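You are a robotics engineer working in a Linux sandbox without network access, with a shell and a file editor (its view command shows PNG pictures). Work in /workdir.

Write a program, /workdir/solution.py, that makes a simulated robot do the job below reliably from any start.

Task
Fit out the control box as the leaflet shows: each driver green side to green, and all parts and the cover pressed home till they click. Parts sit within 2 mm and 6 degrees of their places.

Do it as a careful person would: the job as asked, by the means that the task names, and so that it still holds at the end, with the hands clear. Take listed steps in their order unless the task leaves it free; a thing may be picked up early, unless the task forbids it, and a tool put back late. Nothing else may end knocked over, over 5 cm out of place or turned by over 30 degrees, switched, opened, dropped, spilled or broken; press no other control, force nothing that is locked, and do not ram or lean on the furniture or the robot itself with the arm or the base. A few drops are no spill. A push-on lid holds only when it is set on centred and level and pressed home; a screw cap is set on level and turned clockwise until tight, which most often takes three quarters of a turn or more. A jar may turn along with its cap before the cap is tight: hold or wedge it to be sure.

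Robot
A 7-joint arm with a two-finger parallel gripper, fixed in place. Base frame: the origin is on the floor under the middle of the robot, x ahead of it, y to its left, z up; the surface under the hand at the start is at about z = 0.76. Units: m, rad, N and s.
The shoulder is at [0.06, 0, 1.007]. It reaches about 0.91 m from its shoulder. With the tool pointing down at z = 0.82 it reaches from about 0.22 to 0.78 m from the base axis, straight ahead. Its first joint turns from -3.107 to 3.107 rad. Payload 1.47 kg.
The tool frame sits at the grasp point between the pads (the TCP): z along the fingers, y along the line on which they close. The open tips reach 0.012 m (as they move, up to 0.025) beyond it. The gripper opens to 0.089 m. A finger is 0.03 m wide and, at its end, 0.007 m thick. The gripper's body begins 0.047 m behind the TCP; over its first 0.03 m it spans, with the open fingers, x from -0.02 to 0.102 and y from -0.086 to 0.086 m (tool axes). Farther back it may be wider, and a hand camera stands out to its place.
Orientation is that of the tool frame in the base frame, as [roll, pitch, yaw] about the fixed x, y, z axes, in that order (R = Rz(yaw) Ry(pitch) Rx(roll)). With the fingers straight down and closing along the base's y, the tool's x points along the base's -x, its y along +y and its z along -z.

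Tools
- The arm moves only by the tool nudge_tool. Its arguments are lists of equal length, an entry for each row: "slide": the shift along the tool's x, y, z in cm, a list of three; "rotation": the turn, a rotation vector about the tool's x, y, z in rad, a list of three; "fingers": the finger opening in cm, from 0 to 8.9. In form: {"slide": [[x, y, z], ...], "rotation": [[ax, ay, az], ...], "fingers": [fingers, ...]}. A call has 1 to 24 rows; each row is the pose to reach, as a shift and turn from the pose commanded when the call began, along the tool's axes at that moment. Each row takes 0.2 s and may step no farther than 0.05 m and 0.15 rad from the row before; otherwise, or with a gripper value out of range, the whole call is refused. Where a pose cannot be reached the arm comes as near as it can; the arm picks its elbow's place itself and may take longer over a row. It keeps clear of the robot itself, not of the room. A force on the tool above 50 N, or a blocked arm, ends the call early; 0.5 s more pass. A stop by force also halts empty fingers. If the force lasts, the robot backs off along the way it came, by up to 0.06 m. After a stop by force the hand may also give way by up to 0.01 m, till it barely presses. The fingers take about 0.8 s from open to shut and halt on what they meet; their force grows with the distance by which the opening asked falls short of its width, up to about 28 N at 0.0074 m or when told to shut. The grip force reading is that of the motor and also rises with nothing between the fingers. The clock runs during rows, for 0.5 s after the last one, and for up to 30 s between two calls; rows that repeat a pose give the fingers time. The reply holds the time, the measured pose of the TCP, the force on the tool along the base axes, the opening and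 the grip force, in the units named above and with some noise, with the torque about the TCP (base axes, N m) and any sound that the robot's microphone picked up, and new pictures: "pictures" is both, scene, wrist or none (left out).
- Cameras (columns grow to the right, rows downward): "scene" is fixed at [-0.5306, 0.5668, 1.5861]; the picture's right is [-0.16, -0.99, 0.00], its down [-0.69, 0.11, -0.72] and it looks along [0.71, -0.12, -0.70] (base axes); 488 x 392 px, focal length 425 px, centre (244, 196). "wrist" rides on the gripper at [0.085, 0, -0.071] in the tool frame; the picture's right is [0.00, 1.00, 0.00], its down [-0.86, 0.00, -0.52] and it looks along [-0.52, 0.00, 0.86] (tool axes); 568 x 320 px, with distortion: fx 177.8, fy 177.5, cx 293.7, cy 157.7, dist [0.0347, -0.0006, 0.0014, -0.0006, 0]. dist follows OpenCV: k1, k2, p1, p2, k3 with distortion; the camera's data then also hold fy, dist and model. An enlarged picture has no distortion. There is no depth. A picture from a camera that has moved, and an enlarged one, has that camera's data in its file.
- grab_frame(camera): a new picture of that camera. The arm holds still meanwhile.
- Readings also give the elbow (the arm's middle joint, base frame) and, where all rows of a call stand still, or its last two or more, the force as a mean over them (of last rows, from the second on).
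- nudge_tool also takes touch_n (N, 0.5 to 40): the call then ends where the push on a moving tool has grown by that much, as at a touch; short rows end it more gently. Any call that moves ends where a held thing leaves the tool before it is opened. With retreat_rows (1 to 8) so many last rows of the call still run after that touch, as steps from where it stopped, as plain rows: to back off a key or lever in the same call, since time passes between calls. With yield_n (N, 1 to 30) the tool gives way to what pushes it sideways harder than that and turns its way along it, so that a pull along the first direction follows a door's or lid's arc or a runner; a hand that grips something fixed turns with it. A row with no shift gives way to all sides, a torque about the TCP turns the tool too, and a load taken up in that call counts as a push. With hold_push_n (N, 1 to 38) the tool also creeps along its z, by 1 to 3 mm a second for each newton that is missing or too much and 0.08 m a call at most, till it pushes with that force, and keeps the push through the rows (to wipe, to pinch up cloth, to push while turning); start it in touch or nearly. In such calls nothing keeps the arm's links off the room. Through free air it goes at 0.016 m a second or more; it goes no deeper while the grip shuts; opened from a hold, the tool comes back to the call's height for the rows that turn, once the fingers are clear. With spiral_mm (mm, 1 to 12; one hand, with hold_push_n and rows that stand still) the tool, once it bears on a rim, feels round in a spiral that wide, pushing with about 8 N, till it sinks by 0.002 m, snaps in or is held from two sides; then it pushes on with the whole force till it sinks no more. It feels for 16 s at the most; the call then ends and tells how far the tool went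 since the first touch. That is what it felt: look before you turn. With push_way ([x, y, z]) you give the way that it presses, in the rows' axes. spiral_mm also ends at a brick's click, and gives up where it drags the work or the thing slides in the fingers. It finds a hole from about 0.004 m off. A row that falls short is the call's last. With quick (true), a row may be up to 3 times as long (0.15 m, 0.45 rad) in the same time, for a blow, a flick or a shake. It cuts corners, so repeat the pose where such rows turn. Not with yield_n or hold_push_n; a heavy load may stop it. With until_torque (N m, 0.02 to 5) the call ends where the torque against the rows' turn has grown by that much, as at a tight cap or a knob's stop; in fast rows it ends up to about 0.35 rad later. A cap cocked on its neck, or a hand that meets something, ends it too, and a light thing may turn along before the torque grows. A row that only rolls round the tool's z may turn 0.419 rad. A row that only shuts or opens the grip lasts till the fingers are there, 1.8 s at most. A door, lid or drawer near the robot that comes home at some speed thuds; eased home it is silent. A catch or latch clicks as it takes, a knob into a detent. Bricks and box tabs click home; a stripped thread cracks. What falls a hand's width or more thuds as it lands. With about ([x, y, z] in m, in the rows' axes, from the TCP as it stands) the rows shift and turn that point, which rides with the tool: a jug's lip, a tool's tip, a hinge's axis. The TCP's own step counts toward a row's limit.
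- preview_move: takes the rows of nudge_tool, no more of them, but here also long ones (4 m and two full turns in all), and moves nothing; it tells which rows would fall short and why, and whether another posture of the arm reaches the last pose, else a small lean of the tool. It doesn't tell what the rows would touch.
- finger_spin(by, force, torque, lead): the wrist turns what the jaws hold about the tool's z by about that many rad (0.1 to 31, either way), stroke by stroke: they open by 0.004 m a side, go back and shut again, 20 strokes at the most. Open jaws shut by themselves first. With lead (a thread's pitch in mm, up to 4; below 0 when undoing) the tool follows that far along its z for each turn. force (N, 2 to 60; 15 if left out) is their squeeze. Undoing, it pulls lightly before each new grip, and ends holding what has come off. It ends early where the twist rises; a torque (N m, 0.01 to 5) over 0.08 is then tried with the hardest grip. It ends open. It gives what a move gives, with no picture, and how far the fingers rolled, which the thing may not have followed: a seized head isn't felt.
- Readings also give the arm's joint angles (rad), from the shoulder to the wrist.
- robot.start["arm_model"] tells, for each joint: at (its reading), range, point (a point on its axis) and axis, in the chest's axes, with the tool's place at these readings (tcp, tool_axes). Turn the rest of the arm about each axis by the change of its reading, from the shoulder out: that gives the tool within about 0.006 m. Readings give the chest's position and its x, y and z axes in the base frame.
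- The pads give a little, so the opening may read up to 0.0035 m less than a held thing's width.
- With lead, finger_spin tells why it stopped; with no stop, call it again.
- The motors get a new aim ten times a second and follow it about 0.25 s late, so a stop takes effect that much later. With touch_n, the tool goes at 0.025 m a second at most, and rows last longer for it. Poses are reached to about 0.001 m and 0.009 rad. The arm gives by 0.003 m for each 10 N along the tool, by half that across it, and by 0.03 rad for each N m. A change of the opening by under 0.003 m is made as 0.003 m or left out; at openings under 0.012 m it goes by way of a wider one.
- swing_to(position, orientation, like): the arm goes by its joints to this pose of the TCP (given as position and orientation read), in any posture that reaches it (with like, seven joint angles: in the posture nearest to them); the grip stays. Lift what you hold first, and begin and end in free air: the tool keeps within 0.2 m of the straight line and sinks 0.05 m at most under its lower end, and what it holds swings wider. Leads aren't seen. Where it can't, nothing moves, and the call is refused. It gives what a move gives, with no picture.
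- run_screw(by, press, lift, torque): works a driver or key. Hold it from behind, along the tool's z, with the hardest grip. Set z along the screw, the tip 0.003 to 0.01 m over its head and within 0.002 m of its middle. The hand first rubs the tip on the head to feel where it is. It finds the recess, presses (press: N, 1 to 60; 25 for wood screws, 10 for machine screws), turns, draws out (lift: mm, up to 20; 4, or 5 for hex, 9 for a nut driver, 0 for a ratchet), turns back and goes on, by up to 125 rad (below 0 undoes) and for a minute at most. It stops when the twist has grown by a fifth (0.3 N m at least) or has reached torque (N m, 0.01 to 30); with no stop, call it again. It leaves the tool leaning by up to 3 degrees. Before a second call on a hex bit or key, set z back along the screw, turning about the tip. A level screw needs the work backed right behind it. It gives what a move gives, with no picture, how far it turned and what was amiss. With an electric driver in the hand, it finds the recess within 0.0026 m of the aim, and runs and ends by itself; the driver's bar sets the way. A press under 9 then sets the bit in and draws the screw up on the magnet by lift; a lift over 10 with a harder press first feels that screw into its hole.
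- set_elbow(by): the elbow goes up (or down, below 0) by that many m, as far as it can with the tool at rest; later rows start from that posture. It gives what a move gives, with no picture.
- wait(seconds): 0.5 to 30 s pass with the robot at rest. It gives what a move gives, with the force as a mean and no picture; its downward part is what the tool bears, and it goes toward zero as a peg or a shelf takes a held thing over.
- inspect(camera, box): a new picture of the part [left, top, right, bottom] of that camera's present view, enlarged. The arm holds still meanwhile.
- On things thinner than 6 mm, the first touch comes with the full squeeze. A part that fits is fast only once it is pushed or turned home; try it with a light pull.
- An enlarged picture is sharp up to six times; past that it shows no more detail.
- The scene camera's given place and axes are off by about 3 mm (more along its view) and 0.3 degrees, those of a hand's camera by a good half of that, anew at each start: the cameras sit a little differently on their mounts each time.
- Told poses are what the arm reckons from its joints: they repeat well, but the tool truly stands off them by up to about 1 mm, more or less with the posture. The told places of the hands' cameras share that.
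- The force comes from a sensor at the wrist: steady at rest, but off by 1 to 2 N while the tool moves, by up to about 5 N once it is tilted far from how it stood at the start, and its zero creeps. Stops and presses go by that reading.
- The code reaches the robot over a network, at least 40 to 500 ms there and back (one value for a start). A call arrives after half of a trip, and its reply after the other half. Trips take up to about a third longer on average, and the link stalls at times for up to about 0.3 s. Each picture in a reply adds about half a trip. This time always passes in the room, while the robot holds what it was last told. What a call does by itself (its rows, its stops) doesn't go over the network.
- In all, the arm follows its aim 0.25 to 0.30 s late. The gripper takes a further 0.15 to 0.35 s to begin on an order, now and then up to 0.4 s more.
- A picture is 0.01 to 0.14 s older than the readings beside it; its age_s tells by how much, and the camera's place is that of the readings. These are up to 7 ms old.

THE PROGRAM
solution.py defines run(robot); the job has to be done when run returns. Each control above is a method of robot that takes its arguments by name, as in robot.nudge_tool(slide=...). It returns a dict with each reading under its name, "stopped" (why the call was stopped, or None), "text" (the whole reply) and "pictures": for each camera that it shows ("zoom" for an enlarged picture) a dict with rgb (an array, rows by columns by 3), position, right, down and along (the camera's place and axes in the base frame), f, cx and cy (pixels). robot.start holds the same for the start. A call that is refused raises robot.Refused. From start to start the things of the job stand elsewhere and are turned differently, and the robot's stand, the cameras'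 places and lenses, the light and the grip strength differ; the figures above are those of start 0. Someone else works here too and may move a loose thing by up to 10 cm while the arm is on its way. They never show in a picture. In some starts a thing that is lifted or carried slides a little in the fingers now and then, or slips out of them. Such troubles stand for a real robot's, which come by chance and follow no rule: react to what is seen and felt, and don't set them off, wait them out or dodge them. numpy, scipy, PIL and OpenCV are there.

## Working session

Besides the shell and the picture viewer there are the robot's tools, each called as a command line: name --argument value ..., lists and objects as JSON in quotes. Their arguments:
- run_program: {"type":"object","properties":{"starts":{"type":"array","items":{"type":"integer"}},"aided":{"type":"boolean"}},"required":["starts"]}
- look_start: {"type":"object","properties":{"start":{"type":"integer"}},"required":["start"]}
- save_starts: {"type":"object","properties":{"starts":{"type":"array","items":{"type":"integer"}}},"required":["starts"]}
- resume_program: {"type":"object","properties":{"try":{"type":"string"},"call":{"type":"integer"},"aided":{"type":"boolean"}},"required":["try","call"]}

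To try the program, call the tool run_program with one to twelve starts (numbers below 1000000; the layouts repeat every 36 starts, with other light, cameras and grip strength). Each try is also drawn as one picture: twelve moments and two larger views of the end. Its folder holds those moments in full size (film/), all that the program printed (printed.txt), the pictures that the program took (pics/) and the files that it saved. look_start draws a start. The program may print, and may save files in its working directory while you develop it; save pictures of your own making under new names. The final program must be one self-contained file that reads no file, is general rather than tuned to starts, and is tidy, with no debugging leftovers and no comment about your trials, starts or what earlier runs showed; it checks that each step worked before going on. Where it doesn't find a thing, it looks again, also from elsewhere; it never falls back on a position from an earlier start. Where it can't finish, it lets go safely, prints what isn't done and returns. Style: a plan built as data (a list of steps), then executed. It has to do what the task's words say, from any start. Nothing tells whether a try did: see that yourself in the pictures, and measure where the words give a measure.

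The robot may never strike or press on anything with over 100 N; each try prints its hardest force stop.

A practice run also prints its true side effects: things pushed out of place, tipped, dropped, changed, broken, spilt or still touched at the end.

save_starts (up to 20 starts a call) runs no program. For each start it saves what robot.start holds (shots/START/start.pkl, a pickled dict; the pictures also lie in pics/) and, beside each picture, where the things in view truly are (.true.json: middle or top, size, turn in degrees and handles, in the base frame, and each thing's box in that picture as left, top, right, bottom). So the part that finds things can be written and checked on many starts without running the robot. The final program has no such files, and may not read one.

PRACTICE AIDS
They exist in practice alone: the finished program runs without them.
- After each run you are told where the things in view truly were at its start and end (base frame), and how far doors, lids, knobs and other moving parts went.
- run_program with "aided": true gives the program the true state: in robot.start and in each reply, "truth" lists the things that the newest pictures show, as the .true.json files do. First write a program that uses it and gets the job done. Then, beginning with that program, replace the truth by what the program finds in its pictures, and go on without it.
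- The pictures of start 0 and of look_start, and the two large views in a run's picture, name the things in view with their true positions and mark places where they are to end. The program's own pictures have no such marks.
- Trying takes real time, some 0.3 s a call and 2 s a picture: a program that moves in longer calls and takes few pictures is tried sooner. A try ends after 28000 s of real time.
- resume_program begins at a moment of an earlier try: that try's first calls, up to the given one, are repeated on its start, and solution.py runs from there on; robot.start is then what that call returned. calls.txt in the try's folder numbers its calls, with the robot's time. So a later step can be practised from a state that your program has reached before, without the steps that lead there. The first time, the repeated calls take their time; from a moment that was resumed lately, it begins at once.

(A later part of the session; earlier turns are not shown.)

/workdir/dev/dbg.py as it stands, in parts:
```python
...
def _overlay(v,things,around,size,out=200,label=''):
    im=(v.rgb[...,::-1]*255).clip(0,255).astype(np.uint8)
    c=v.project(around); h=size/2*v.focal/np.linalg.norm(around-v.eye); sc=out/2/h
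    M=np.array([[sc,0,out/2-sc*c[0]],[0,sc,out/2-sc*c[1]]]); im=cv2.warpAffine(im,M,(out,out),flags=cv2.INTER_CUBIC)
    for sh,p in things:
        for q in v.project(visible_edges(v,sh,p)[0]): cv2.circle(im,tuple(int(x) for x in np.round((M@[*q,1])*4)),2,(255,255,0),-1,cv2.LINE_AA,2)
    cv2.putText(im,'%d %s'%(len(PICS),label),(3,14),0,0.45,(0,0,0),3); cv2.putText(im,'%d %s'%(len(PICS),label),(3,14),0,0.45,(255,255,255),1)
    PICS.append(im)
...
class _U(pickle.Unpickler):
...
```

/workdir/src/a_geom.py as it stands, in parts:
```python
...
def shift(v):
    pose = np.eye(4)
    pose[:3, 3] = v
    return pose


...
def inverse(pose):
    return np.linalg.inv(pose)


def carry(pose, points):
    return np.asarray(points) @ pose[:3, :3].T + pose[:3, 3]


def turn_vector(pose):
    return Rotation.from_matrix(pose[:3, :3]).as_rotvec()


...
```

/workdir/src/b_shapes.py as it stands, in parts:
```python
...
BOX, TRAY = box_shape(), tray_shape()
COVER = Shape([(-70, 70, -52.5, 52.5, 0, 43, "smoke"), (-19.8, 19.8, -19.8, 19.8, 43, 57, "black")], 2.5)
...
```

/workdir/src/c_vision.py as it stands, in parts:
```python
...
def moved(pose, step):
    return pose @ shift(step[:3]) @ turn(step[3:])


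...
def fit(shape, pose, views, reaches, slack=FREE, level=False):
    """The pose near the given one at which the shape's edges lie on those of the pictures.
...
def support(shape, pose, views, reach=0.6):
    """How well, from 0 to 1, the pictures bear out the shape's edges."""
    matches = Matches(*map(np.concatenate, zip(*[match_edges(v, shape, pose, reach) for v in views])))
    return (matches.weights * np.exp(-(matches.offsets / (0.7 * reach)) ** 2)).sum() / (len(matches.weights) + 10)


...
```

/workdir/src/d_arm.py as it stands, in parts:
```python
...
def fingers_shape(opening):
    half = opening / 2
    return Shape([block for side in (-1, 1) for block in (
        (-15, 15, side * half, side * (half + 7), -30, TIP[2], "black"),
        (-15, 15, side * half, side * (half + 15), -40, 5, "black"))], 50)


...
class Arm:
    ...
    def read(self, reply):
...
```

```bash
cd /workdir; cat src/g_job.py src/z_main.py; cat dev/dbg.py dev/e9.py dev/mk.sh
```

```text
# ---------------------------------------------------------------- the job

class Job:
    """The steps that the plan is made of."""

    def __init__(self, robot):
        self.arm = Arm(robot)
        self.room = Room(self.arm)
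        self.hand = Hand(self.arm, self.room)
        self.drawn = False

    def look_round(self):
        self.arm.grip(32)
        self.room.overview()
        self.room.survey()
        self.room.measure_box()
        self.hand.choose_stage()

    def draw_box_near(self):
        """If a socket is too far to be reached from straight above, slide the box a little by its nearest one."""
        arm, room, hand = self.arm, self.room, self.hand
        box = room.poses[BOX]
        farthest = max((carry(box, part.seat[:3, 3]) for part in PARTS), key=lambda seat: gap(seat, arm.shoulder))
        short = gap(farthest, arm.shoulder) - 690
        if short < 8 or self.drawn:
            return
        grasps = []
        for part, sign in product(PARTS[:4], (1, -1)):
            seat = box @ part.seat
            cheeks = carry(seat, [lattice([-8, 0, 8], [side * 12.55], [-5, -1]) for side in (-1, 1)])
            grasps.append((Grasp(seat @ tool_at(-6 * Z, grip_axes(sign * Y)), 32, 25.1, cheeks), abs(part.seat[0, 3]) / 30))
        hand.take_from_above(grasps, box)
        pull, hand.held, self.drawn = shift(min(short, 40) * unit((arm.shoulder - farthest) * [1, 1, 0])), None, True
        arm.follow(glide(arm.aim, pull @ arm.aim, pace=3), touch_n=15)
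        hand.let_go()
        room.poses[BOX] = pull @ box
        room.locate(BOX)
        room.survey()

    # ------------------------------------------------------------ the parts

    def box_view(self, shape, point):
        """A picture of the box around a point of it, past the fingers and what they hold."""
        arm, hand = self.arm, self.hand
        others = [(fingers_shape(hand.grasp.width), arm.pose), (shape, arm.pose @ hand.held)] + self.room.parts()
        return arm.look(carry(self.room.poses[BOX], point), 115, others)

    def see_box(self, views):
        """Measure the box with the hand turned as it will work, so that the camera's errors cancel."""
        box = fit(BOX, self.room.poses[BOX], views, (4, 3, 2, 1.2, 0.8, 0.6), (20, 20, 1, 0.002, 0.002, 0.5))
        if support(BOX, box, views, 1) < 0.22:
            return False
        self.room.poses[BOX] = box
        return True

    def tool_over(self, seat, offset):
        """The tool's pose that has the held thing at an offset from its seat in the box."""
        return self.room.poses[BOX] @ seat @ shift(offset) @ inverse(self.hand.held)

    def line_up(self, part):
        """Bring the held part over its socket; gives its seat, turned as suits the hand."""
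        arm, room, hand = self.arm, self.room, self.hand
        seats = [part.seat @ turn(flip * Z) for flip in ((0,) if part.keyed else (0, np.pi))]
        tools = [self.tool_over(seat, 0 * Z) for seat in seats]
        seat = seats[room.best(tools, [hand.seat_cost(tool) for tool in tools])]
        middle = 0.7 * seat[:3, 3]
        for _ in range(2):
            above = self.tool_over(seat, (PIN + 36) * Z)
            back = [shift(-way * above[:3, 0]) @ above for way in (30, 15, 0)]
            room.travel(back[room.best(back, [0, 1, 2])], hand.load(part.shape))
            hand.check_hold()
            hand.see_held(part.shape)
            view = self.box_view(part.shape, middle)
            if self.see_box([view]):
                break
            room.locate(BOX)
        arm.move(self.tool_over(seat, (PIN + 30) * Z), pace=15)
        arm.move(self.tool_over(seat, (PIN + 12) * Z), pace=10)
        if not self.see_box([view, self.box_view(part.shape, middle)]):
            raise Trouble("the box is not where it was seen")
        return seat

    def touch_off(self, part, seat):
        """Touch the socket's rim with the pins: that tells how far they are from the camera."""
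        arm, hand = self.arm, self.hand
        hand.check_hold()
        hand.see_held(part.shape)
        if abs(hand.held[2, 2]) < 0.85:
            raise Trouble(f"the {part.name} has turned in the fingers")
        arm.move(self.tool_over(seat, [0, 2.7, PIN + 5]), pace=10)
        if not arm.feel(self.tool_over(seat, [0, 2.7, PIN - 4]), 2.5):
            raise Trouble("the pins missed the socket")
        eye, pose = hand.see_held(part.shape), arm.pose @ hand.held
        sight = unit(carry(pose, -PIN * Z) - eye)
        height = part.shape.lowest(inverse(self.room.poses[BOX] @ seat) @ pose) - 0.3
        hand.held = inverse(arm.pose) @ shift(-sight * height / sight[2]) @ pose
        arm.rise(3)

    def plug_in(self, part):
        """Put the held part's pins in their slots, push and let go; tells whether it clicked."""
        arm, hand = self.arm, self.hand
        seat = self.line_up(part)
        for aside in (0, 0, 1.1, -1.1, 2.2, -2.2):
            self.touch_off(part, seat)
            arm.move(self.tool_over(seat, [aside, 0, PIN + 2]))
            arm.feel(self.tool_over(seat, [aside, 0, PIN - 4]), 4)
            clicked, sunk = arm.press(40, PIN + 2, balk=20)
            if clicked or sunk > 1.3:
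                hand.let_go()
                return clicked
            arm.rise(8)
        raise Trouble("the pins won't go in")

    def press_home(self, part):
        """Press on a part that stands in its socket with the shut fingertips; tells whether it is home."""
        arm, room = self.arm, self.room
        seat = room.poses[BOX] @ part.seat
        top = carry(seat, [0, 3 * part.keyed, part.shape.hi[:, 2].max()])
        tools = [tool_at(top, tool_axes(heading(seat[:3, 0]) + flip)) for flip in (0, np.pi)]
        tool = tools[room.best(tools, [-(t[:3, 0] @ arm.pose[:3, 0]) for t in tools])]
        room.travel(shift(16 * Z) @ tool)
        arm.grip(0)
        clicked = arm.feel(shift(-2.5 * Z) @ tool) and arm.press(46, PIN)[0]
        home = clicked or abs(arm.tip[2] - top[2] + 0.6) < 1.4
        arm.rise(30)
        arm.grip(30)
        return home

    def sits(self, part):
        """Whether a picture shows the part on its socket."""
        arm = self.arm
        seat = self.room.poses[BOX] @ part.seat
        view = arm.look(carry(seat, part.shape.middle), 55, [(fingers_shape(arm.width), arm.pose)] + self.room.parts())
        return share_of_colour(part.shape, seat, view, part.colour) > 0.5

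    def fit_part(self, part):
        room, hand = self.room, self.hand
        pose = hand.find(part)
        clicked = False
        if np.linalg.norm(pose[:3, 3] - carry(room.poses[BOX], part.seat[:3, 3])) > 3 or pose[2, 2] < 0.99:
            hand.take_upright(part, pose)
            clicked = self.plug_in(part)
        hand.last_seen = carry(room.poses[BOX] @ part.seat, part.shape.middle)
        if not ((clicked or self.press_home(part)) and self.sits(part)):
            raise Trouble(f"the {part.name} is not home")
        room.fitted.append(part)
        hand.start_afresh()

    # ------------------------------------------------------------ the cover

    def fan_grasps(self, pose):
        """Ways to take the cover by its fan, with the fingertips on its top."""
        seat = self.room.poses[BOX] @ COVER_SEAT
        for quarter, lean in product(range(4), np.arange(-4, 5) * 0.12):
            side = turn(quarter * np.pi / 2 * Z)
            grip = side @ tool_at(43.5 * Z, grip_axes(Y, lean), TIP - 15 * np.sign(lean) * X)
            cheeks = carry(pose @ side, [lattice([-12, 0, 12], [y], [47, 50, 54]) for y in (-20, 20)])
            strain = min(self.arm.strain(shift(50 * Z) @ seat @ turn(flip * Z) @ grip) for flip in (0, np.pi))
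            yield Grasp(pose @ grip, 54, 40, cheeks), strain + 15 * abs(lean)

    def close_box(self):
        arm, room, hand = self.arm, self.room, self.hand
        pose = room.locate(COVER)
        hand.take_from_above(self.fan_grasps(pose), pose, 2)
        del room.poses[COVER]
        seats = [COVER_SEAT @ turn(flip * Z) for flip in (0, np.pi)]
        seat = seats[room.best([self.tool_over(s, 50 * Z) for s in seats], [0, 0])]
        room.travel(self.tool_over(seat, 55 * Z), hand.load(COVER))
        return seat

    def withdraw(self):
        self.arm.rise_to(150)


# ---------------------------------------------------------------- the plan

Step = namedtuple("Step", "name action arguments tries")

PLAN = [
    Step("look the bench over", Job.look_round, (), 3),
    Step("bring the box within reach", Job.draw_box_near, (), 3),
    *[Step(f"fit the {part.name}", Job.fit_part, (part,), 14) for part in PARTS],
    Step("put on the cover", Job.close_box, (), 8),
    Step("take the hand away", Job.withdraw, (), 2),
]


def succeeds(action, robot, tries):
    """Try an action until it goes through; tells whether it did."""
    for _ in range(tries):
        try:
            action()
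            return True
        except (Trouble, robot.Refused) as trouble:
            print(f"  {trouble}")
    return False


def run(robot):
    job = Job(robot)
    for index, step in enumerate(PLAN):
        print(step.name)
        for _ in range(step.tries):
            if succeeds(lambda: step.action(job, *step.arguments), robot, 1):
                break
            succeeds(job.hand.recover, robot, 4)
        else:
            succeeds(job.withdraw, robot, 2)
            print("Not done:", "; ".join(left.name for left in PLAN[index:-1]))
            return
    print("The control box is fitted out and closed.")


import pickle,time,functools,os,glob as _glob
np.set_printoptions(precision=2,suppress=True,linewidth=200)
LOG=open('log.txt','w'); PICS=[]; T0=time.time(); TRUTH={}; DATA=[]; CLOCK=[0]; COUNT=[None]
def log(*a): __builtins__['print'](*a,file=LOG) if isinstance(__builtins__,dict) else __builtins__.print(*a,file=LOG); LOG.flush()
def print(*a): log('>>',*a,'[t=%.0f call %s]'%(CLOCK[0],COUNT[0] and COUNT[0].n))
_vi=View.__init__
def _init(self,picture,*k): _vi(self,picture,*k); self.pic={k:v for k,v in picture.items()}
View.__init__=_init
def _overlay(v,things,around,size,out=200,label=''):
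    im=(v.rgb[...,::-1]*255).clip(0,255).astype(np.uint8)
    c=v.project(around); h=size/2*v.focal/np.linalg.norm(around-v.eye); sc=out/2/h
    M=np.array([[sc,0,out/2-sc*c[0]],[0,sc,out/2-sc*c[1]]]); im=cv2.warpAffine(im,M,(out,out),flags=cv2.INTER_CUBIC)
    for sh,p in things:
        for q in v.project(visible_edges(v,sh,p)[0]): cv2.circle(im,tuple(int(x) for x in np.round((M@[*q,1])*4)),2,(255,255,0),-1,cv2.LINE_AA,2)
    cv2.putText(im,'%d %s'%(len(PICS),label),(3,14),0,0.45,(0,0,0),3); cv2.putText(im,'%d %s'%(len(PICS),label),(3,14),0,0.45,(255,255,255),1)
    PICS.append(im)
def _save():
    for k in range(0,len(PICS),40):
        P=PICS[k:k+40]; P=P+[np.zeros_like(P[0])]*(-len(P)%8)
        cv2.imwrite('ov%d.png'%(k//40),np.concatenate([np.concatenate(P[i:i+8],1) for i in range(0,len(P),8)]))
    np.save('ov.npy',np.array(PICS))
    _P(open('data.pkl','wb')).dump(DATA)
def _desc(p): return '%s tilt %.0f head %.0f'%(p[:3,3].round(0),np.degrees(np.arccos(np.clip(p[2,2],-1,1))),np.degrees(heading(p[:3,0] if abs(p[2,2])>.7 else p[:3,2])))
def _wrap(cls,name,after=None):
    f=getattr(cls,name)
    @functools.wraps(f)
    def g(self,*a,**k):
        r=f(self,*a,**k)
        if after: after(self,r,*a,**k)
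        else: log('  ',name)
        return r
    setattr(cls,name,g)
_read=Arm.read
def _rd(self,r):
    s=_read(self,r); tx=r.get('text',''); CLOCK[0]=r['clock']
    snd=[l for l in tx.split('\n') if 'heard' in l]
    if (s and 'as much as was asked' not in s) or (snd and 'snap' not in snd[0]): log('     STOP',s and s[:70],snd,'tip',self.tip.round(0),'F',self.force,'w',self.width)
    return s
Arm.read=_rd
NM={'purple':'motor driver','orange':'extruder driver','red':'ten-amp fuse','yellow':'twenty-amp fuse','blue':'bed relay'}
def _true(name,point):
    C=[t for t in TRUTH.get('t',[]) if t['name']==name]
    return min(C,key=lambda t:np.linalg.norm(np.array(t['centre'])*1000-point)) if C else None
_fp=find_pose
def find_pose(shape,views,near,things,expected=None):
    r=_fp(shape,views,near,things,expected); DATA.append(dict(kind='pose',shape=shape,views=views,near=near,things=things,expected=expected,truth=TRUTH.get('t',[]),result=r)); return r
def _ex(self,r,part,near,expected):
    e=''
    if r[1] is not None:
        mid=carry(r[1],part.shape.middle); t=_true(NM[part.colour],mid)
        if t:
            d=mid-np.array(t['centre'])*1000; dt=np.degrees(np.arccos(np.clip(r[1][2,2],-1,1)))-t['tilt']
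            e='err %.1f,%.0f'%(np.linalg.norm(d),dt)+(' WRONG' if (np.linalg.norm(d)>4 or abs(dt)>7) and r[0]>.28 else '')
        _overlay(self.fresh[1],[(part.shape,r[1])],mid,56,label='%.2f'%r[0])
    log('  examine',near.round(0),'%.2f'%r[0],_desc(r[1]) if r[1] is not None else '',e,'pic',len(PICS)-1)
_wrap(Hand,'examine',_ex)
_wrap(Hand,'choose',lambda s,g,o:log('   grasp tip',carry(g.tool,TIP).round(0),'z',g.tool[:3,2].round(2),'open %.0f/%.0f cov %.2f strain %.1f'%(g.opening,g.width,coverage(g.tool,g.cheeks),s.arm.strain(g.tool)),'risk %.1f %.1f'%(s.room.risk(carry(g.tool,finger_points(g.opening))[None],s.fresh or s.room.views,1.5)[0],s.room.body_risk([g.tool])[0])))
_wrap(Hand,'close_on',lambda s,r,*a,**k:log('   gripped w %.1f held'%s.arm.width,s.held[:3,3].round(1)))
_wrap(Hand,'choose_stage',lambda s,r:log('stage',s.stage[:3,3].round(0),'head %.2f'%heading(s.stage[:3,0]),'edge',s.room.edge[:3,3].round(0),'cover',s.room.poses[COVER][:3,3].round(0),'box',s.room.poses[BOX][:3,3].round(0),'mount',s.arm.mount[:3,3].round(1)))
_wrap(Room,'survey'); _wrap(Hand,'put_aside')
def _loc(s,r,shape):
    t=_true('control box' if shape is BOX else 'fan cover',r[:3,3]); v=LAST[-1]
    log('  located',_desc(r),t and (t['centre'],t['yaw']),'sup %.2f'%support(shape,r,LAST[-2:],1.5),'pic',len(PICS)); _overlay(v,[(shape,r)],carry(r,shape.middle),200)
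    DATA.append(dict(kind='locate',shape=shape,views=LAST[-3:],result=r,truth=t))
_wrap(Room,'locate',_loc)
_look=Arm.look; LAST=[]
def _lk(self,*a,**k):
    v=_look(self,*a,**k); LAST.append(v); del LAST[:-4]; return v
Arm.look=_lk
_sh=Hand.see_held
def _see(self,shape,*a,**k):
    h0=self.held.copy(); r=_sh(self,shape,*a,**k)
    pose=self.arm.pose@self.held; d=inverse(h0)@self.held
    log('   held %.2f d'%support(shape,pose,LAST[-1:]),d[:3,3].round(1),np.degrees(turn_vector(d)).round(1),'pic',len(PICS))
    _overlay(LAST[-1],[(shape,pose)],carry(pose,shape.middle),48 if shape is not COVER else 200)
    return r
Hand.see_held=_see
_sb=Job.see_box
def _seeb(self,views,*a,**k):
    b0=self.room.poses[BOX].copy(); r=_sb(self,views,*a,**k)
    d=inverse(b0)@self.room.poses[BOX]; log('   box',r,'%.2f'%support(BOX,self.room.poses[BOX],views,1),'d',d[:3,3].round(1),np.degrees(turn_vector(d)).round(1))
    if not r: v=views[-1]; _overlay(v,[(BOX,self.room.poses[BOX])],v.on_plane(np.array([284,160.]),785),125)
    return r
Job.see_box=_seeb
_bd=Arm.bear_down; TR=[]
def _b(self,*a): _bd(self,*a); TR.append((self.tip[2],self.force[2],np.hypot(*self.force[:2])))
Arm.bear_down=_b
_pr=Arm.press
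def _p(self,*a,**k):
    TR.clear(); z=self.tip[2]; r=None
    try: r=_pr(self,*a,**k); return r
    finally: log('   press',r and (r[0],round(r[1],1)),'z0 %.1f'%z,' '.join('%.1f@%.0f'%(z-t[0],t[1]) for t in TR),'side %.0f'%max([t[2] for t in TR]+[0]))
Arm.press=_p
_to=Job.touch_off
def _t(self,part,seat):
    h=self.hand.held.copy(); _to(self,part,seat); log('   rim d',(inverse(h)@self.hand.held)[:3,3].round(1))
Job.touch_off=_t
def _si(s,r,part):
    seat=s.room.poses[BOX]@part.seat; t=_true(NM[part.colour],seat[:3,3])
    log('   sits',r,'share %.2f sup %.2f'%(share_of_colour(part.shape,seat,LAST[-1],part.colour),support(part.shape,seat,LAST[-1:],1)),t and (np.array(t['centre'])*1000-carry(seat,part.shape.middle)).round(0),'pic',len(PICS)); _overlay(LAST[-1],[(part.shape,seat)],carry(seat,part.shape.middle),50)
_wrap(Job,'sits',_si)
# ---- checkpoints
_SH={'BOX':BOX,'TRAY':TRAY,'COVER':COVER,**{'P%d'%k:p.shape for k,p in enumerate(PARTS)}}
class Counter:
    def __init__(s,robot,n=0): s._r=robot; s.n=n; s.start=robot.start; s.Refused=robot.Refused; COUNT[0]=s
    def __getattr__(s,name):
        f=getattr(s._r,name)
        def g(**k):
            s.n+=1; r=f(**k)
            if name=='inspect': TRUTH['t']=r.get('truth',[])
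            return r
        return g
class _P(pickle.Pickler):
    def persistent_id(s,o):
        if isinstance(o,Counter): return 'robot'
        if isinstance(o,Shape): return next((k for k,v in _SH.items() if v is o),None) or ('shape',o.blocks)
        if isinstance(o,Part): return ('part',[p.name for p in PARTS].index(o.name))
        if isinstance(o,Grasp): return ('grasp',tuple(o))
        if isinstance(o,View): return ('view',o.pic,(o.told,o.pose,o.others),getattr(o,'clear',np.zeros(0)).astype(np.float16))
class _U(pickle.Unpickler):
    def persistent_load(s,i):
        if i=='robot': return COUNT[0]
        if isinstance(i,str): return _SH[i]
        if i[0]=='shape': return Shape(i[1],50)
        if i[0]=='part': return PARTS[i[1]]
        if i[0]=='grasp': return Grasp(*i[1])
        v=View(i[1],i[2][0],np.eye(4),i[2][2]); v.pose=i[2][1]; v.clear=i[3].astype(np.float32); return v
CKID='%05d'%(hash((time.time(),os.getpid()))%100000)
def checkpoint(job,tag):
    d={n:{k:v for k,v in vars(o).items() if k not in('arm','room','hand')} for n,o in dict(job=job,arm=job.arm,room=job.room,hand=job.hand).items()}
    os.makedirs('/workdir/ck',exist_ok=True)
    _P(open('/workdir/ck/%s_%d_%s.pkl'%(CKID,job.arm.robot.n,tag),'wb')).dump(d); log('== ck %s_%d'%(CKID,job.arm.robot.n))
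def restore(robot,key):
    Counter(robot,int(key.split('_')[1])); d=_U(open(_glob.glob('/workdir/ck/%s_*'%key)[0],'rb')).load()
    job=Job.__new__(Job); job.arm=Arm.__new__(Arm); job.room=Room.__new__(Room); job.hand=Hand.__new__(Hand)
    for n,o in dict(job=job,arm=job.arm,room=job.room,hand=job.hand).items(): vars(o).update(d[n])
    job.room.arm=job.hand.arm=job.arm; job.hand.room=job.room
    return job
def run_steps(robot,steps,job=None):
    job=job or Job(Counter(robot))
    try:
        for k in steps:
            step=PLAN[k]; print(step.name)
            for _ in range(step.tries):
                if k>1: checkpoint(job,str(k))
                if succeeds(lambda: step.action(job,*step.arguments),robot,1): break
                succeeds(job.hand.recover,robot,4)
            else: print('GAVE UP'); break
        print('END cpu %.0f'%time.process_time())
    finally: _save()
    return job
def run(robot):
    job=run_steps(robot,[0,1]); arm,room,hand=job.arm,job.room,job.hand
    try:
        checkpoint(job,'cover'); seat=job.close_box(); checkpoint(job,'coverheld'); V=[]
        for h in (55,25,9):
            arm.move(job.tool_over(seat,h*Z)); V+= [arm.look(),arm.look(carry(arm.pose,[35,0,60]),130)]
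        DATA.append(dict(kind='cover',views=V,held=hand.held,camera=arm.camera,box=room.poses[BOX],seat=seat))
        log('touch',arm.feel(job.tool_over(seat,-3*Z),3),(inverse(room.poses[BOX]@seat)@arm.pose@hand.held)[:3,3])
        arm.press(46,8); log((inverse(room.poses[BOX]@seat)@arm.pose@hand.held)[:3,3]); arm.look(); hand.let_go(); arm.rise(50); arm.look()
    finally: _save()
#!/bin/bash
# mk.sh [extra files]: concatenates src/*.py and extras -> solution.py
cd /workdir; cat src/*.py "$@" > solution.py; python3 -m py_compile solution.py
```

```bash
cd /workdir; ls runs | tail -8; ls runs/020_start1/pics | tail -12; cat runs/020_start1/log.txt; cat dev/mont.py
```

```text
017_start2
017_start3
018_start2
019_start1
019_start2
019_start3
020_start1
020_start10
049_zoom.json
049_zoom.png
050_zoom.json
050_zoom.png
053_zoom.json
053_zoom.png
054_zoom.json
054_zoom.png
064_zoom.json
064_zoom.png
069_zoom.json
069_zoom.png
>> look the bench over [t=0 call 0]
   survey
stage [ 502. -400.  760.] head 0.30 edge [440.   0. 760.] cover [ 578. -122.  760.] box [606. 101. 760.] mount [-1.1  1.2 -2.5]
>> bring the box within reach [t=38 call 23]
>> END cpu 2 [t=38 call 23]
== ck 30934_23
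  located [ 577. -121.  760.] tilt 0 head -121 ([0.577, -0.121, 0.789], 59.0) sup 0.44 pic 0
   grasp tip [ 577. -121.  803.] z [ 0. -0. -1.] open 54/40 cov 1.00 strain 0.0 risk 108.0 0.0
   gripped w 40.0 held [-0.8 -0.  68.3]
== ck 30934_34
touch True [-0.34  0.48  3.2 ]
   press (True, np.float64(1.2)) z0 820.8 0.1@4 0.2@6 0.2@10 0.5@12 1.3@14 side 2
[-0.29  0.73  1.9 ]
import sys,cv2,numpy as np
def mont(ims,cols,scale=1.0):
    ims=[cv2.resize(i,None,fx=scale,fy=scale,interpolation=cv2.INTER_AREA if scale<1 else cv2.INTER_CUBIC) for i in ims]
    h=max(i.shape[0] for i in ims);w=max(i.shape[1] for i in ims)
    rows=(len(ims)+cols-1)//cols
    o=np.zeros((rows*h,cols*w,3),np.uint8)
    for k,i in enumerate(ims):
        o[k//cols*h:k//cols*h+i.shape[0],k%cols*w:k%cols*w+i.shape[1]]=i
    return o
if __name__=='__main__':
    out,cols,sc=sys.argv[1],int(sys.argv[2]),float(sys.argv[3])
    cv2.imwrite(out,mont([cv2.imread(f) for f in sys.argv[4:]],cols,sc))
```

View /workdir/start0/pics/000_scene.png

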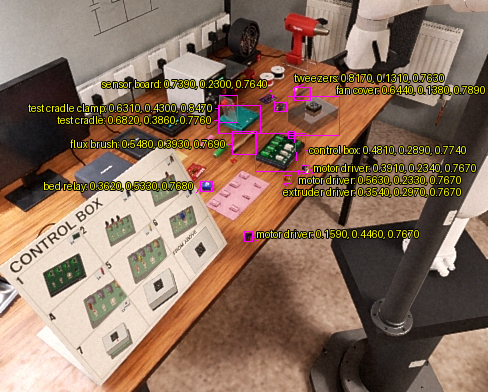

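```bash
cd /workdir; ls runs/020_start1/pics/*.png | tail -9; python3 dev/mont.py /tmp/m.png 2 1 $(ls runs/020_start1/pics/*.png | tail -8)
```

```text
runs/020_start1/pics/036_zoom.png
runs/020_start1/pics/046_zoom.png
runs/020_start1/pics/047_zoom.png
runs/020_start1/pics/049_zoom.png
runs/020_start1/pics/050_zoom.png
runs/020_start1/pics/053_zoom.png
runs/020_start1/pics/054_zoom.png
runs/020_start1/pics/064_zoom.png
runs/020_start1/pics/069_zoom.png
```

View /tmp/m.png

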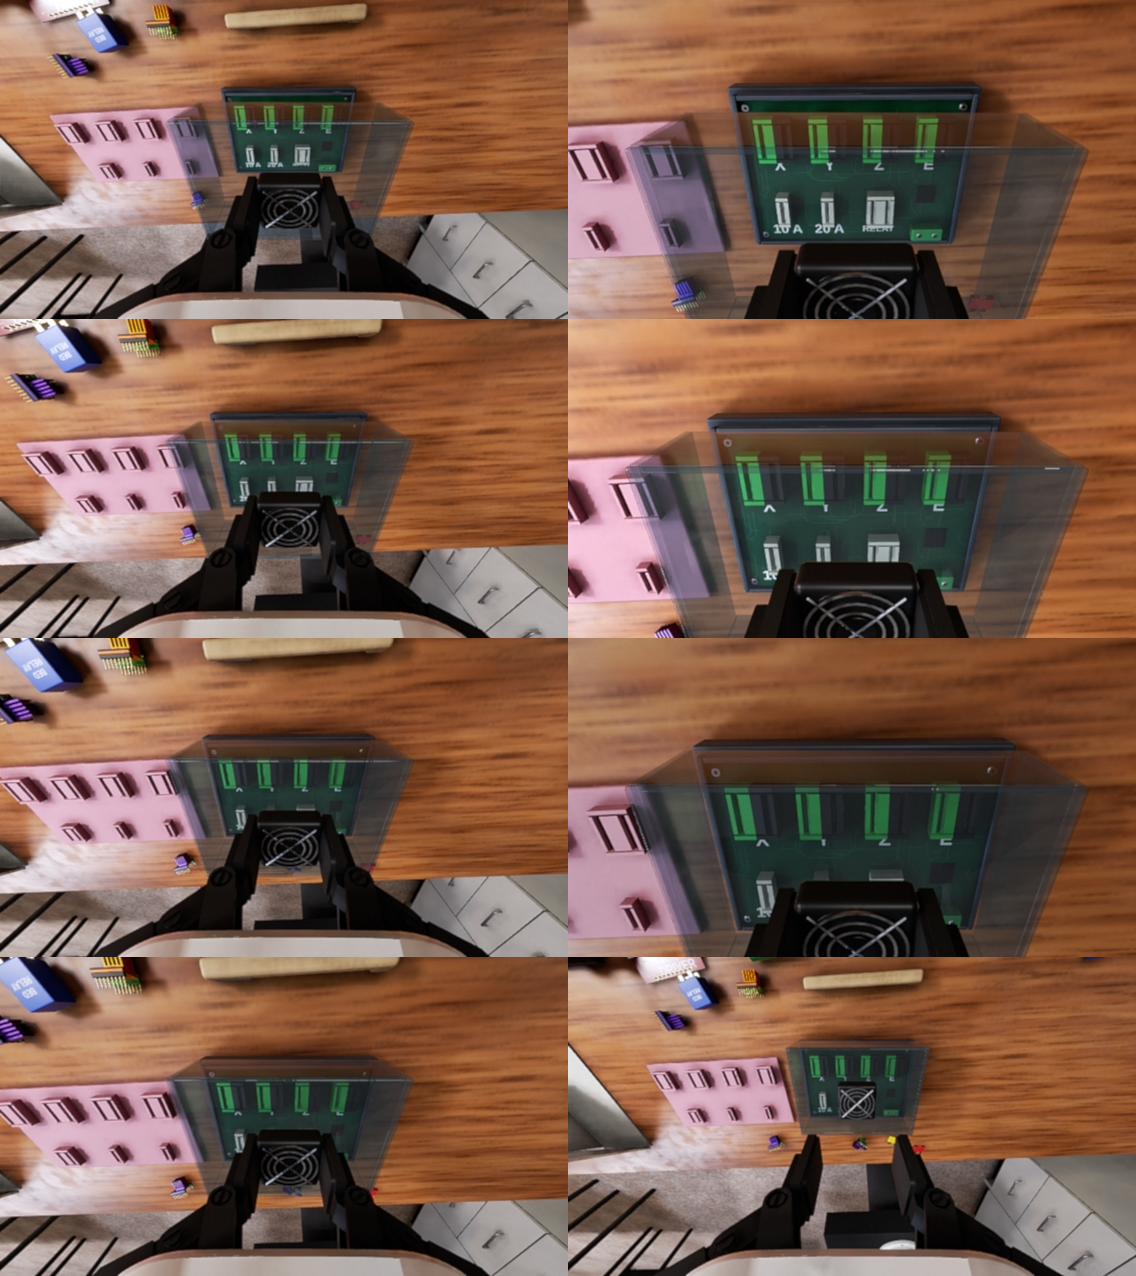

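```bash
cd /workdir; cat dev/lib.py; cat > dev/lib.py <<'E'
import glob,os,sys
os.chdir('/tmp')
_src=''.join(open(f).read() for f in sorted(glob.glob('/workdir/src/*.py')))+open('/workdir/dev/dbg.py').read()
exec(compile(_src,'src','exec'),globals())
import builtins
print=builtins.print
def load(run): return _U(open('/workdir/runs/%s/data.pkl'%run,'rb')).load()
E
cat > dev/t7.py <<'E'
exec(open('/workdir/dev/lib.py').read())
for run in ('020_start1','020_start10'):
    D=load(run); c=[d for d in D if d['kind']=='cover'][0]
    for k,v in enumerate(c['views']):
        tool=v.told@inverse(c['camera']); pose=tool@c['held']
        v.others=[(fingers_shape(40),tool)]
        out=[]
        for d in ([0,0,0,0,0,0],[2,2,0,0,0,.02],[-2,1,0,0,0,-.02]):
            b=fit(BOX,moved(c['box'],np.array(d,float)),[v],(4,3,2,1.2,.8,.6),(20,20,1,.002,.002,.5))
            e=inverse(c['box'])@b; out.append('%s %.1f s%.2f'%(e[:3,3].round(1),np.degrees(turn_vector(e)[2]),support(BOX,b,[v],1)))
        print(run,k,'box',*out,'off',support(BOX,c['box']@shift([9,13,0]),[v],1).round(2))
        out=[]
        for d in ([0,0,0,0,0,0],[2,0,0,0,0.02,0],[-2,0,-2,0,-.03,0]):
            p=fit(COVER,moved(pose,np.array(d,float)),[v],(4,3,2,1.2,.8),(3,3,3,.05,.05,.02))
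            e=inverse(pose)@p; out.append('%s %s s%.2f'%(e[:3,3].round(1),np.degrees(turn_vector(e)).round(1),support(COVER,p,[v],1)))
        print('      cover',*out)
        if k in(0,1): _overlay(v,[(COVER,p),(BOX,b)],carry(pose,COVER.middle),260,out=500)
cv2.imwrite('/tmp/m.png',np.concatenate([np.concatenate(PICS[:2],1),np.concatenate(PICS[2:],1)]))
E
python3 dev/t7.py
```

```text
import glob,sys,pickle,time
sys.path.insert(0,'/workdir/dev')
from mont import mont
for _f in sorted(glob.glob('/workdir/src/[a-y]_*.py')): exec(compile(open(_f).read(),_f,'exec'))
np.set_printoptions(precision=2,suppress=True,linewidth=170)
def overlay(v,things,sc=1.0,around=None,size=50,out=220,others=()):
    im=(v.rgb[...,::-1]*255).clip(0,255).astype(np.uint8)
    if around is not None:
        c=v.project(around); h=size/2*v.focal/np.linalg.norm(around-v.eye); sc=out/2/h
        M=np.array([[sc,0,out/2-sc*c[0]],[0,sc,out/2-sc*c[1]]]); im=cv2.warpAffine(im,M,(out,out),flags=cv2.INTER_CUBIC)
    else:
        M=np.array([[sc,0,(sc-1)/2],[0,sc,(sc-1)/2]]); im=cv2.resize(im,None,fx=sc,fy=sc,interpolation=cv2.INTER_CUBIC)
    for sh,p in things:
        P=visible_edges(v,sh,p,others)[0]
        for q in v.project(P): cv2.circle(im,tuple(np.round((M@[*q,1])*4).astype(int)),3,(255,255,0),-1,cv2.LINE_AA,2)
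    return im
def text(im,s,y=14): cv2.putText(im,s,(3,y),0,0.45,(0,0,0),3); cv2.putText(im,s,(3,y),0,0.45,(255,255,255),1); return im
020_start1 0 box [ 0.2 -0.7 -0.2] -0.5 s0.15 [ 0.2 -0.6 -0.2] -0.5 s0.15 [ 0.2 -0.7 -0.2] -0.5 s0.15 off 0.02
      cover [ 0.6 -0.1 -0.2] [ 1.  -1.2  0.1] s0.24 [ 0.9 -0.1 -0.2] [ 0.8  0.8 -0.3] s0.24 [ 0.6 -0.1 -0.3] [ 1.1 -1.5  0.1] s0.25
020_start1 1 box [ 0.1 -0.2 -0. ] -0.2 s0.19 [ 0.1 -0.2 -0. ] -0.2 s0.19 [ 0.1 -0.2 -0. ] -0.2 s0.19 off 0.03
      cover [ 0.5 -0.1  0.1] [ 1.1 -0.4 -0.1] s0.30 [ 0.8 -0.1 -0.1] [ 1.1  0.5 -0.3] s0.29 [ 0.6 -0.1 -0.1] [ 1.  -1.8  0.2] s0.29
020_start1 2 box [ 0.3 -0.9 -0.2] -0.3 s0.16 [ 0.8 -0.  -0.3] 0.7 s0.13 [ 0.3 -0.9 -0.2] -0.3 s0.16 off 0.02
      cover [ 0.6 -0.7 -0.2] [ 0.5 -0.8 -0.1] s0.28 [ 0.9 -0.9 -0.3] [ 0.4  0.9 -0.3] s0.29 [ 0.6 -0.7 -0.3] [ 0.5 -1.4  0. ] s0.28
020_start1 3 box [ 0.3 -0.9 -0.2] -0.1 s0.19 [ 0.3 -0.7 -0.3] 0.0 s0.18 [ 0.3 -0.8 -0.2] 0.0 s0.18 off 0.02
      cover [ 0.3 -0.4  0.6] [ 0.5 -0.1 -0.2] s0.29 [ 0.5 -0.4  0.5] [ 0.5  0.9 -0.4] s0.28 [ 0.4 -0.3  0.2] [ 0.8 -1.8  0.2] s0.28
020_start1 4 box [ 0.1 -0.9 -0.2] -0.0 s0.16 [ 0.2 -0.8 -0.3] 0.1 s0.16 [ 0.1 -0.9 -0.2] -0.0 s0.16 off 0.03
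      cover [ 0.6 -0.5 -0.1] [ 0.5 -1.1 -0. ] s0.33 [ 1.  -0.5 -0.2] [ 0.4  0.6 -0.5] s0.30 [ 0.6 -0.5 -0.2] [ 0.5 -1.6  0.1] s0.31
020_start1 5 box [ 0.  -0.9 -0.3] 0.1 s0.20 [ 0.  -0.9 -0.3] 0.1 s0.20 [ 0.  -0.9 -0.3] 0.1 s0.20 off 0.03
      cover [ 0.4 -0.1  0.3] [ 0.9 -0.4 -0.2] s0.28 [ 0.5 -0.2  0.4] [ 0.8  0.8 -0.4] s0.28 [ 0.3 -0.2  0.2] [ 1.1 -1.9  0.1] s0.27
020_start10 0 box [-0.1 -0.7  0. ] -0.2 s0.26 [-0.1 -0.7  0. ] -0.2 s0.26 [-0.1 -0.7  0. ] -0.2 s0.26 off 0.04
      cover [0. 0. 0.] [-0.6  0.6  0. ] s0.20 [ 1.1  0.1 -1.3] [-0.7  1.4  0.1] s0.17 [-0.4  0.4 -0.4] [-0.7 -1.6 -0.3] s0.18
020_start10 1 box [-0.3 -1.7  0.1] 0.0 s0.31 [-0.3 -0.7  0.1] -0.0 s0.30 [-0.2 -0.9  0.1] 0.0 s0.30 off 0.05
      cover [ 0.1 -0.2 -0.1] [-1.   0.1 -0.1] s0.22 [ 0.2 -0.2  0.1] [-1.   1.2  0.1] s0.21 [-0.3  0.2 -0.3] [-0.9 -1.8 -0.2] s0.19
020_start10 2 box [ 0.2 -0.4  0.1] -0.2 s0.24 [ 0.2 -0.4  0.1] -0.2 s0.24 [ 0.2 -0.4  0.1] -0.2 s0.24 off 0.04
      cover [-0.1  0.2 -0.1] [-0.6  0.5 -0. ] s0.22 [0.1 0.1 0. ] [-0.6  1.7  0.1] s0.22 [-0.4  0.3 -0.3] [-0.7 -1.5 -0.3] s0.21
020_start10 3 box [ 0.2 -1.4  0.1] 0.1 s0.25 [0.2 0.1 0.1] 0.1 s0.25 [ 0.2 -1.2  0.2] 0.1 s0.25 off 0.04
      cover [0.2 0.  0.1] [-0.7  0.2 -0.2] s0.23 [0.3 0.1 0.1] [-0.8  1.9  0. ] s0.24 [-0.2 -0.1 -0.3] [-1.1 -1.6 -0.3] s0.22
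020_start10 4 box [ 0.3 -0.5  0.1] -0.1 s0.22 [0.7 0.4 0.1] 0.9 s0.20 [ 0.2 -0.2  0.1] -0.3 s0.21 off 0.03
      cover [-0.  -0.1 -0. ] [-0.8  0.5 -0. ] s0.28 [ 0.1 -0.1  0. ] [-0.8  1.4  0.2] s0.27 [-0.4 -0.  -0.2] [-0.8 -1.3 -0.4] s0.26
020_start10 5 box [ 0.3 -1.4  0.3] 0.0 s0.24 [0.6 0.7 0.2] 0.9 s0.21 [ 0.2 -0.   0.3] -0.1 s0.22 off 0.04
      cover [ 0.1 -0.2 -0. ] [-1.1  0.3 -0.1] s0.26 [ 0.3 -0.1  0.1] [-1.  2.  0.] s0.25 [-0.4  0.1 -0.2] [ 0.2 -1.3 -0.6] s0.26
```

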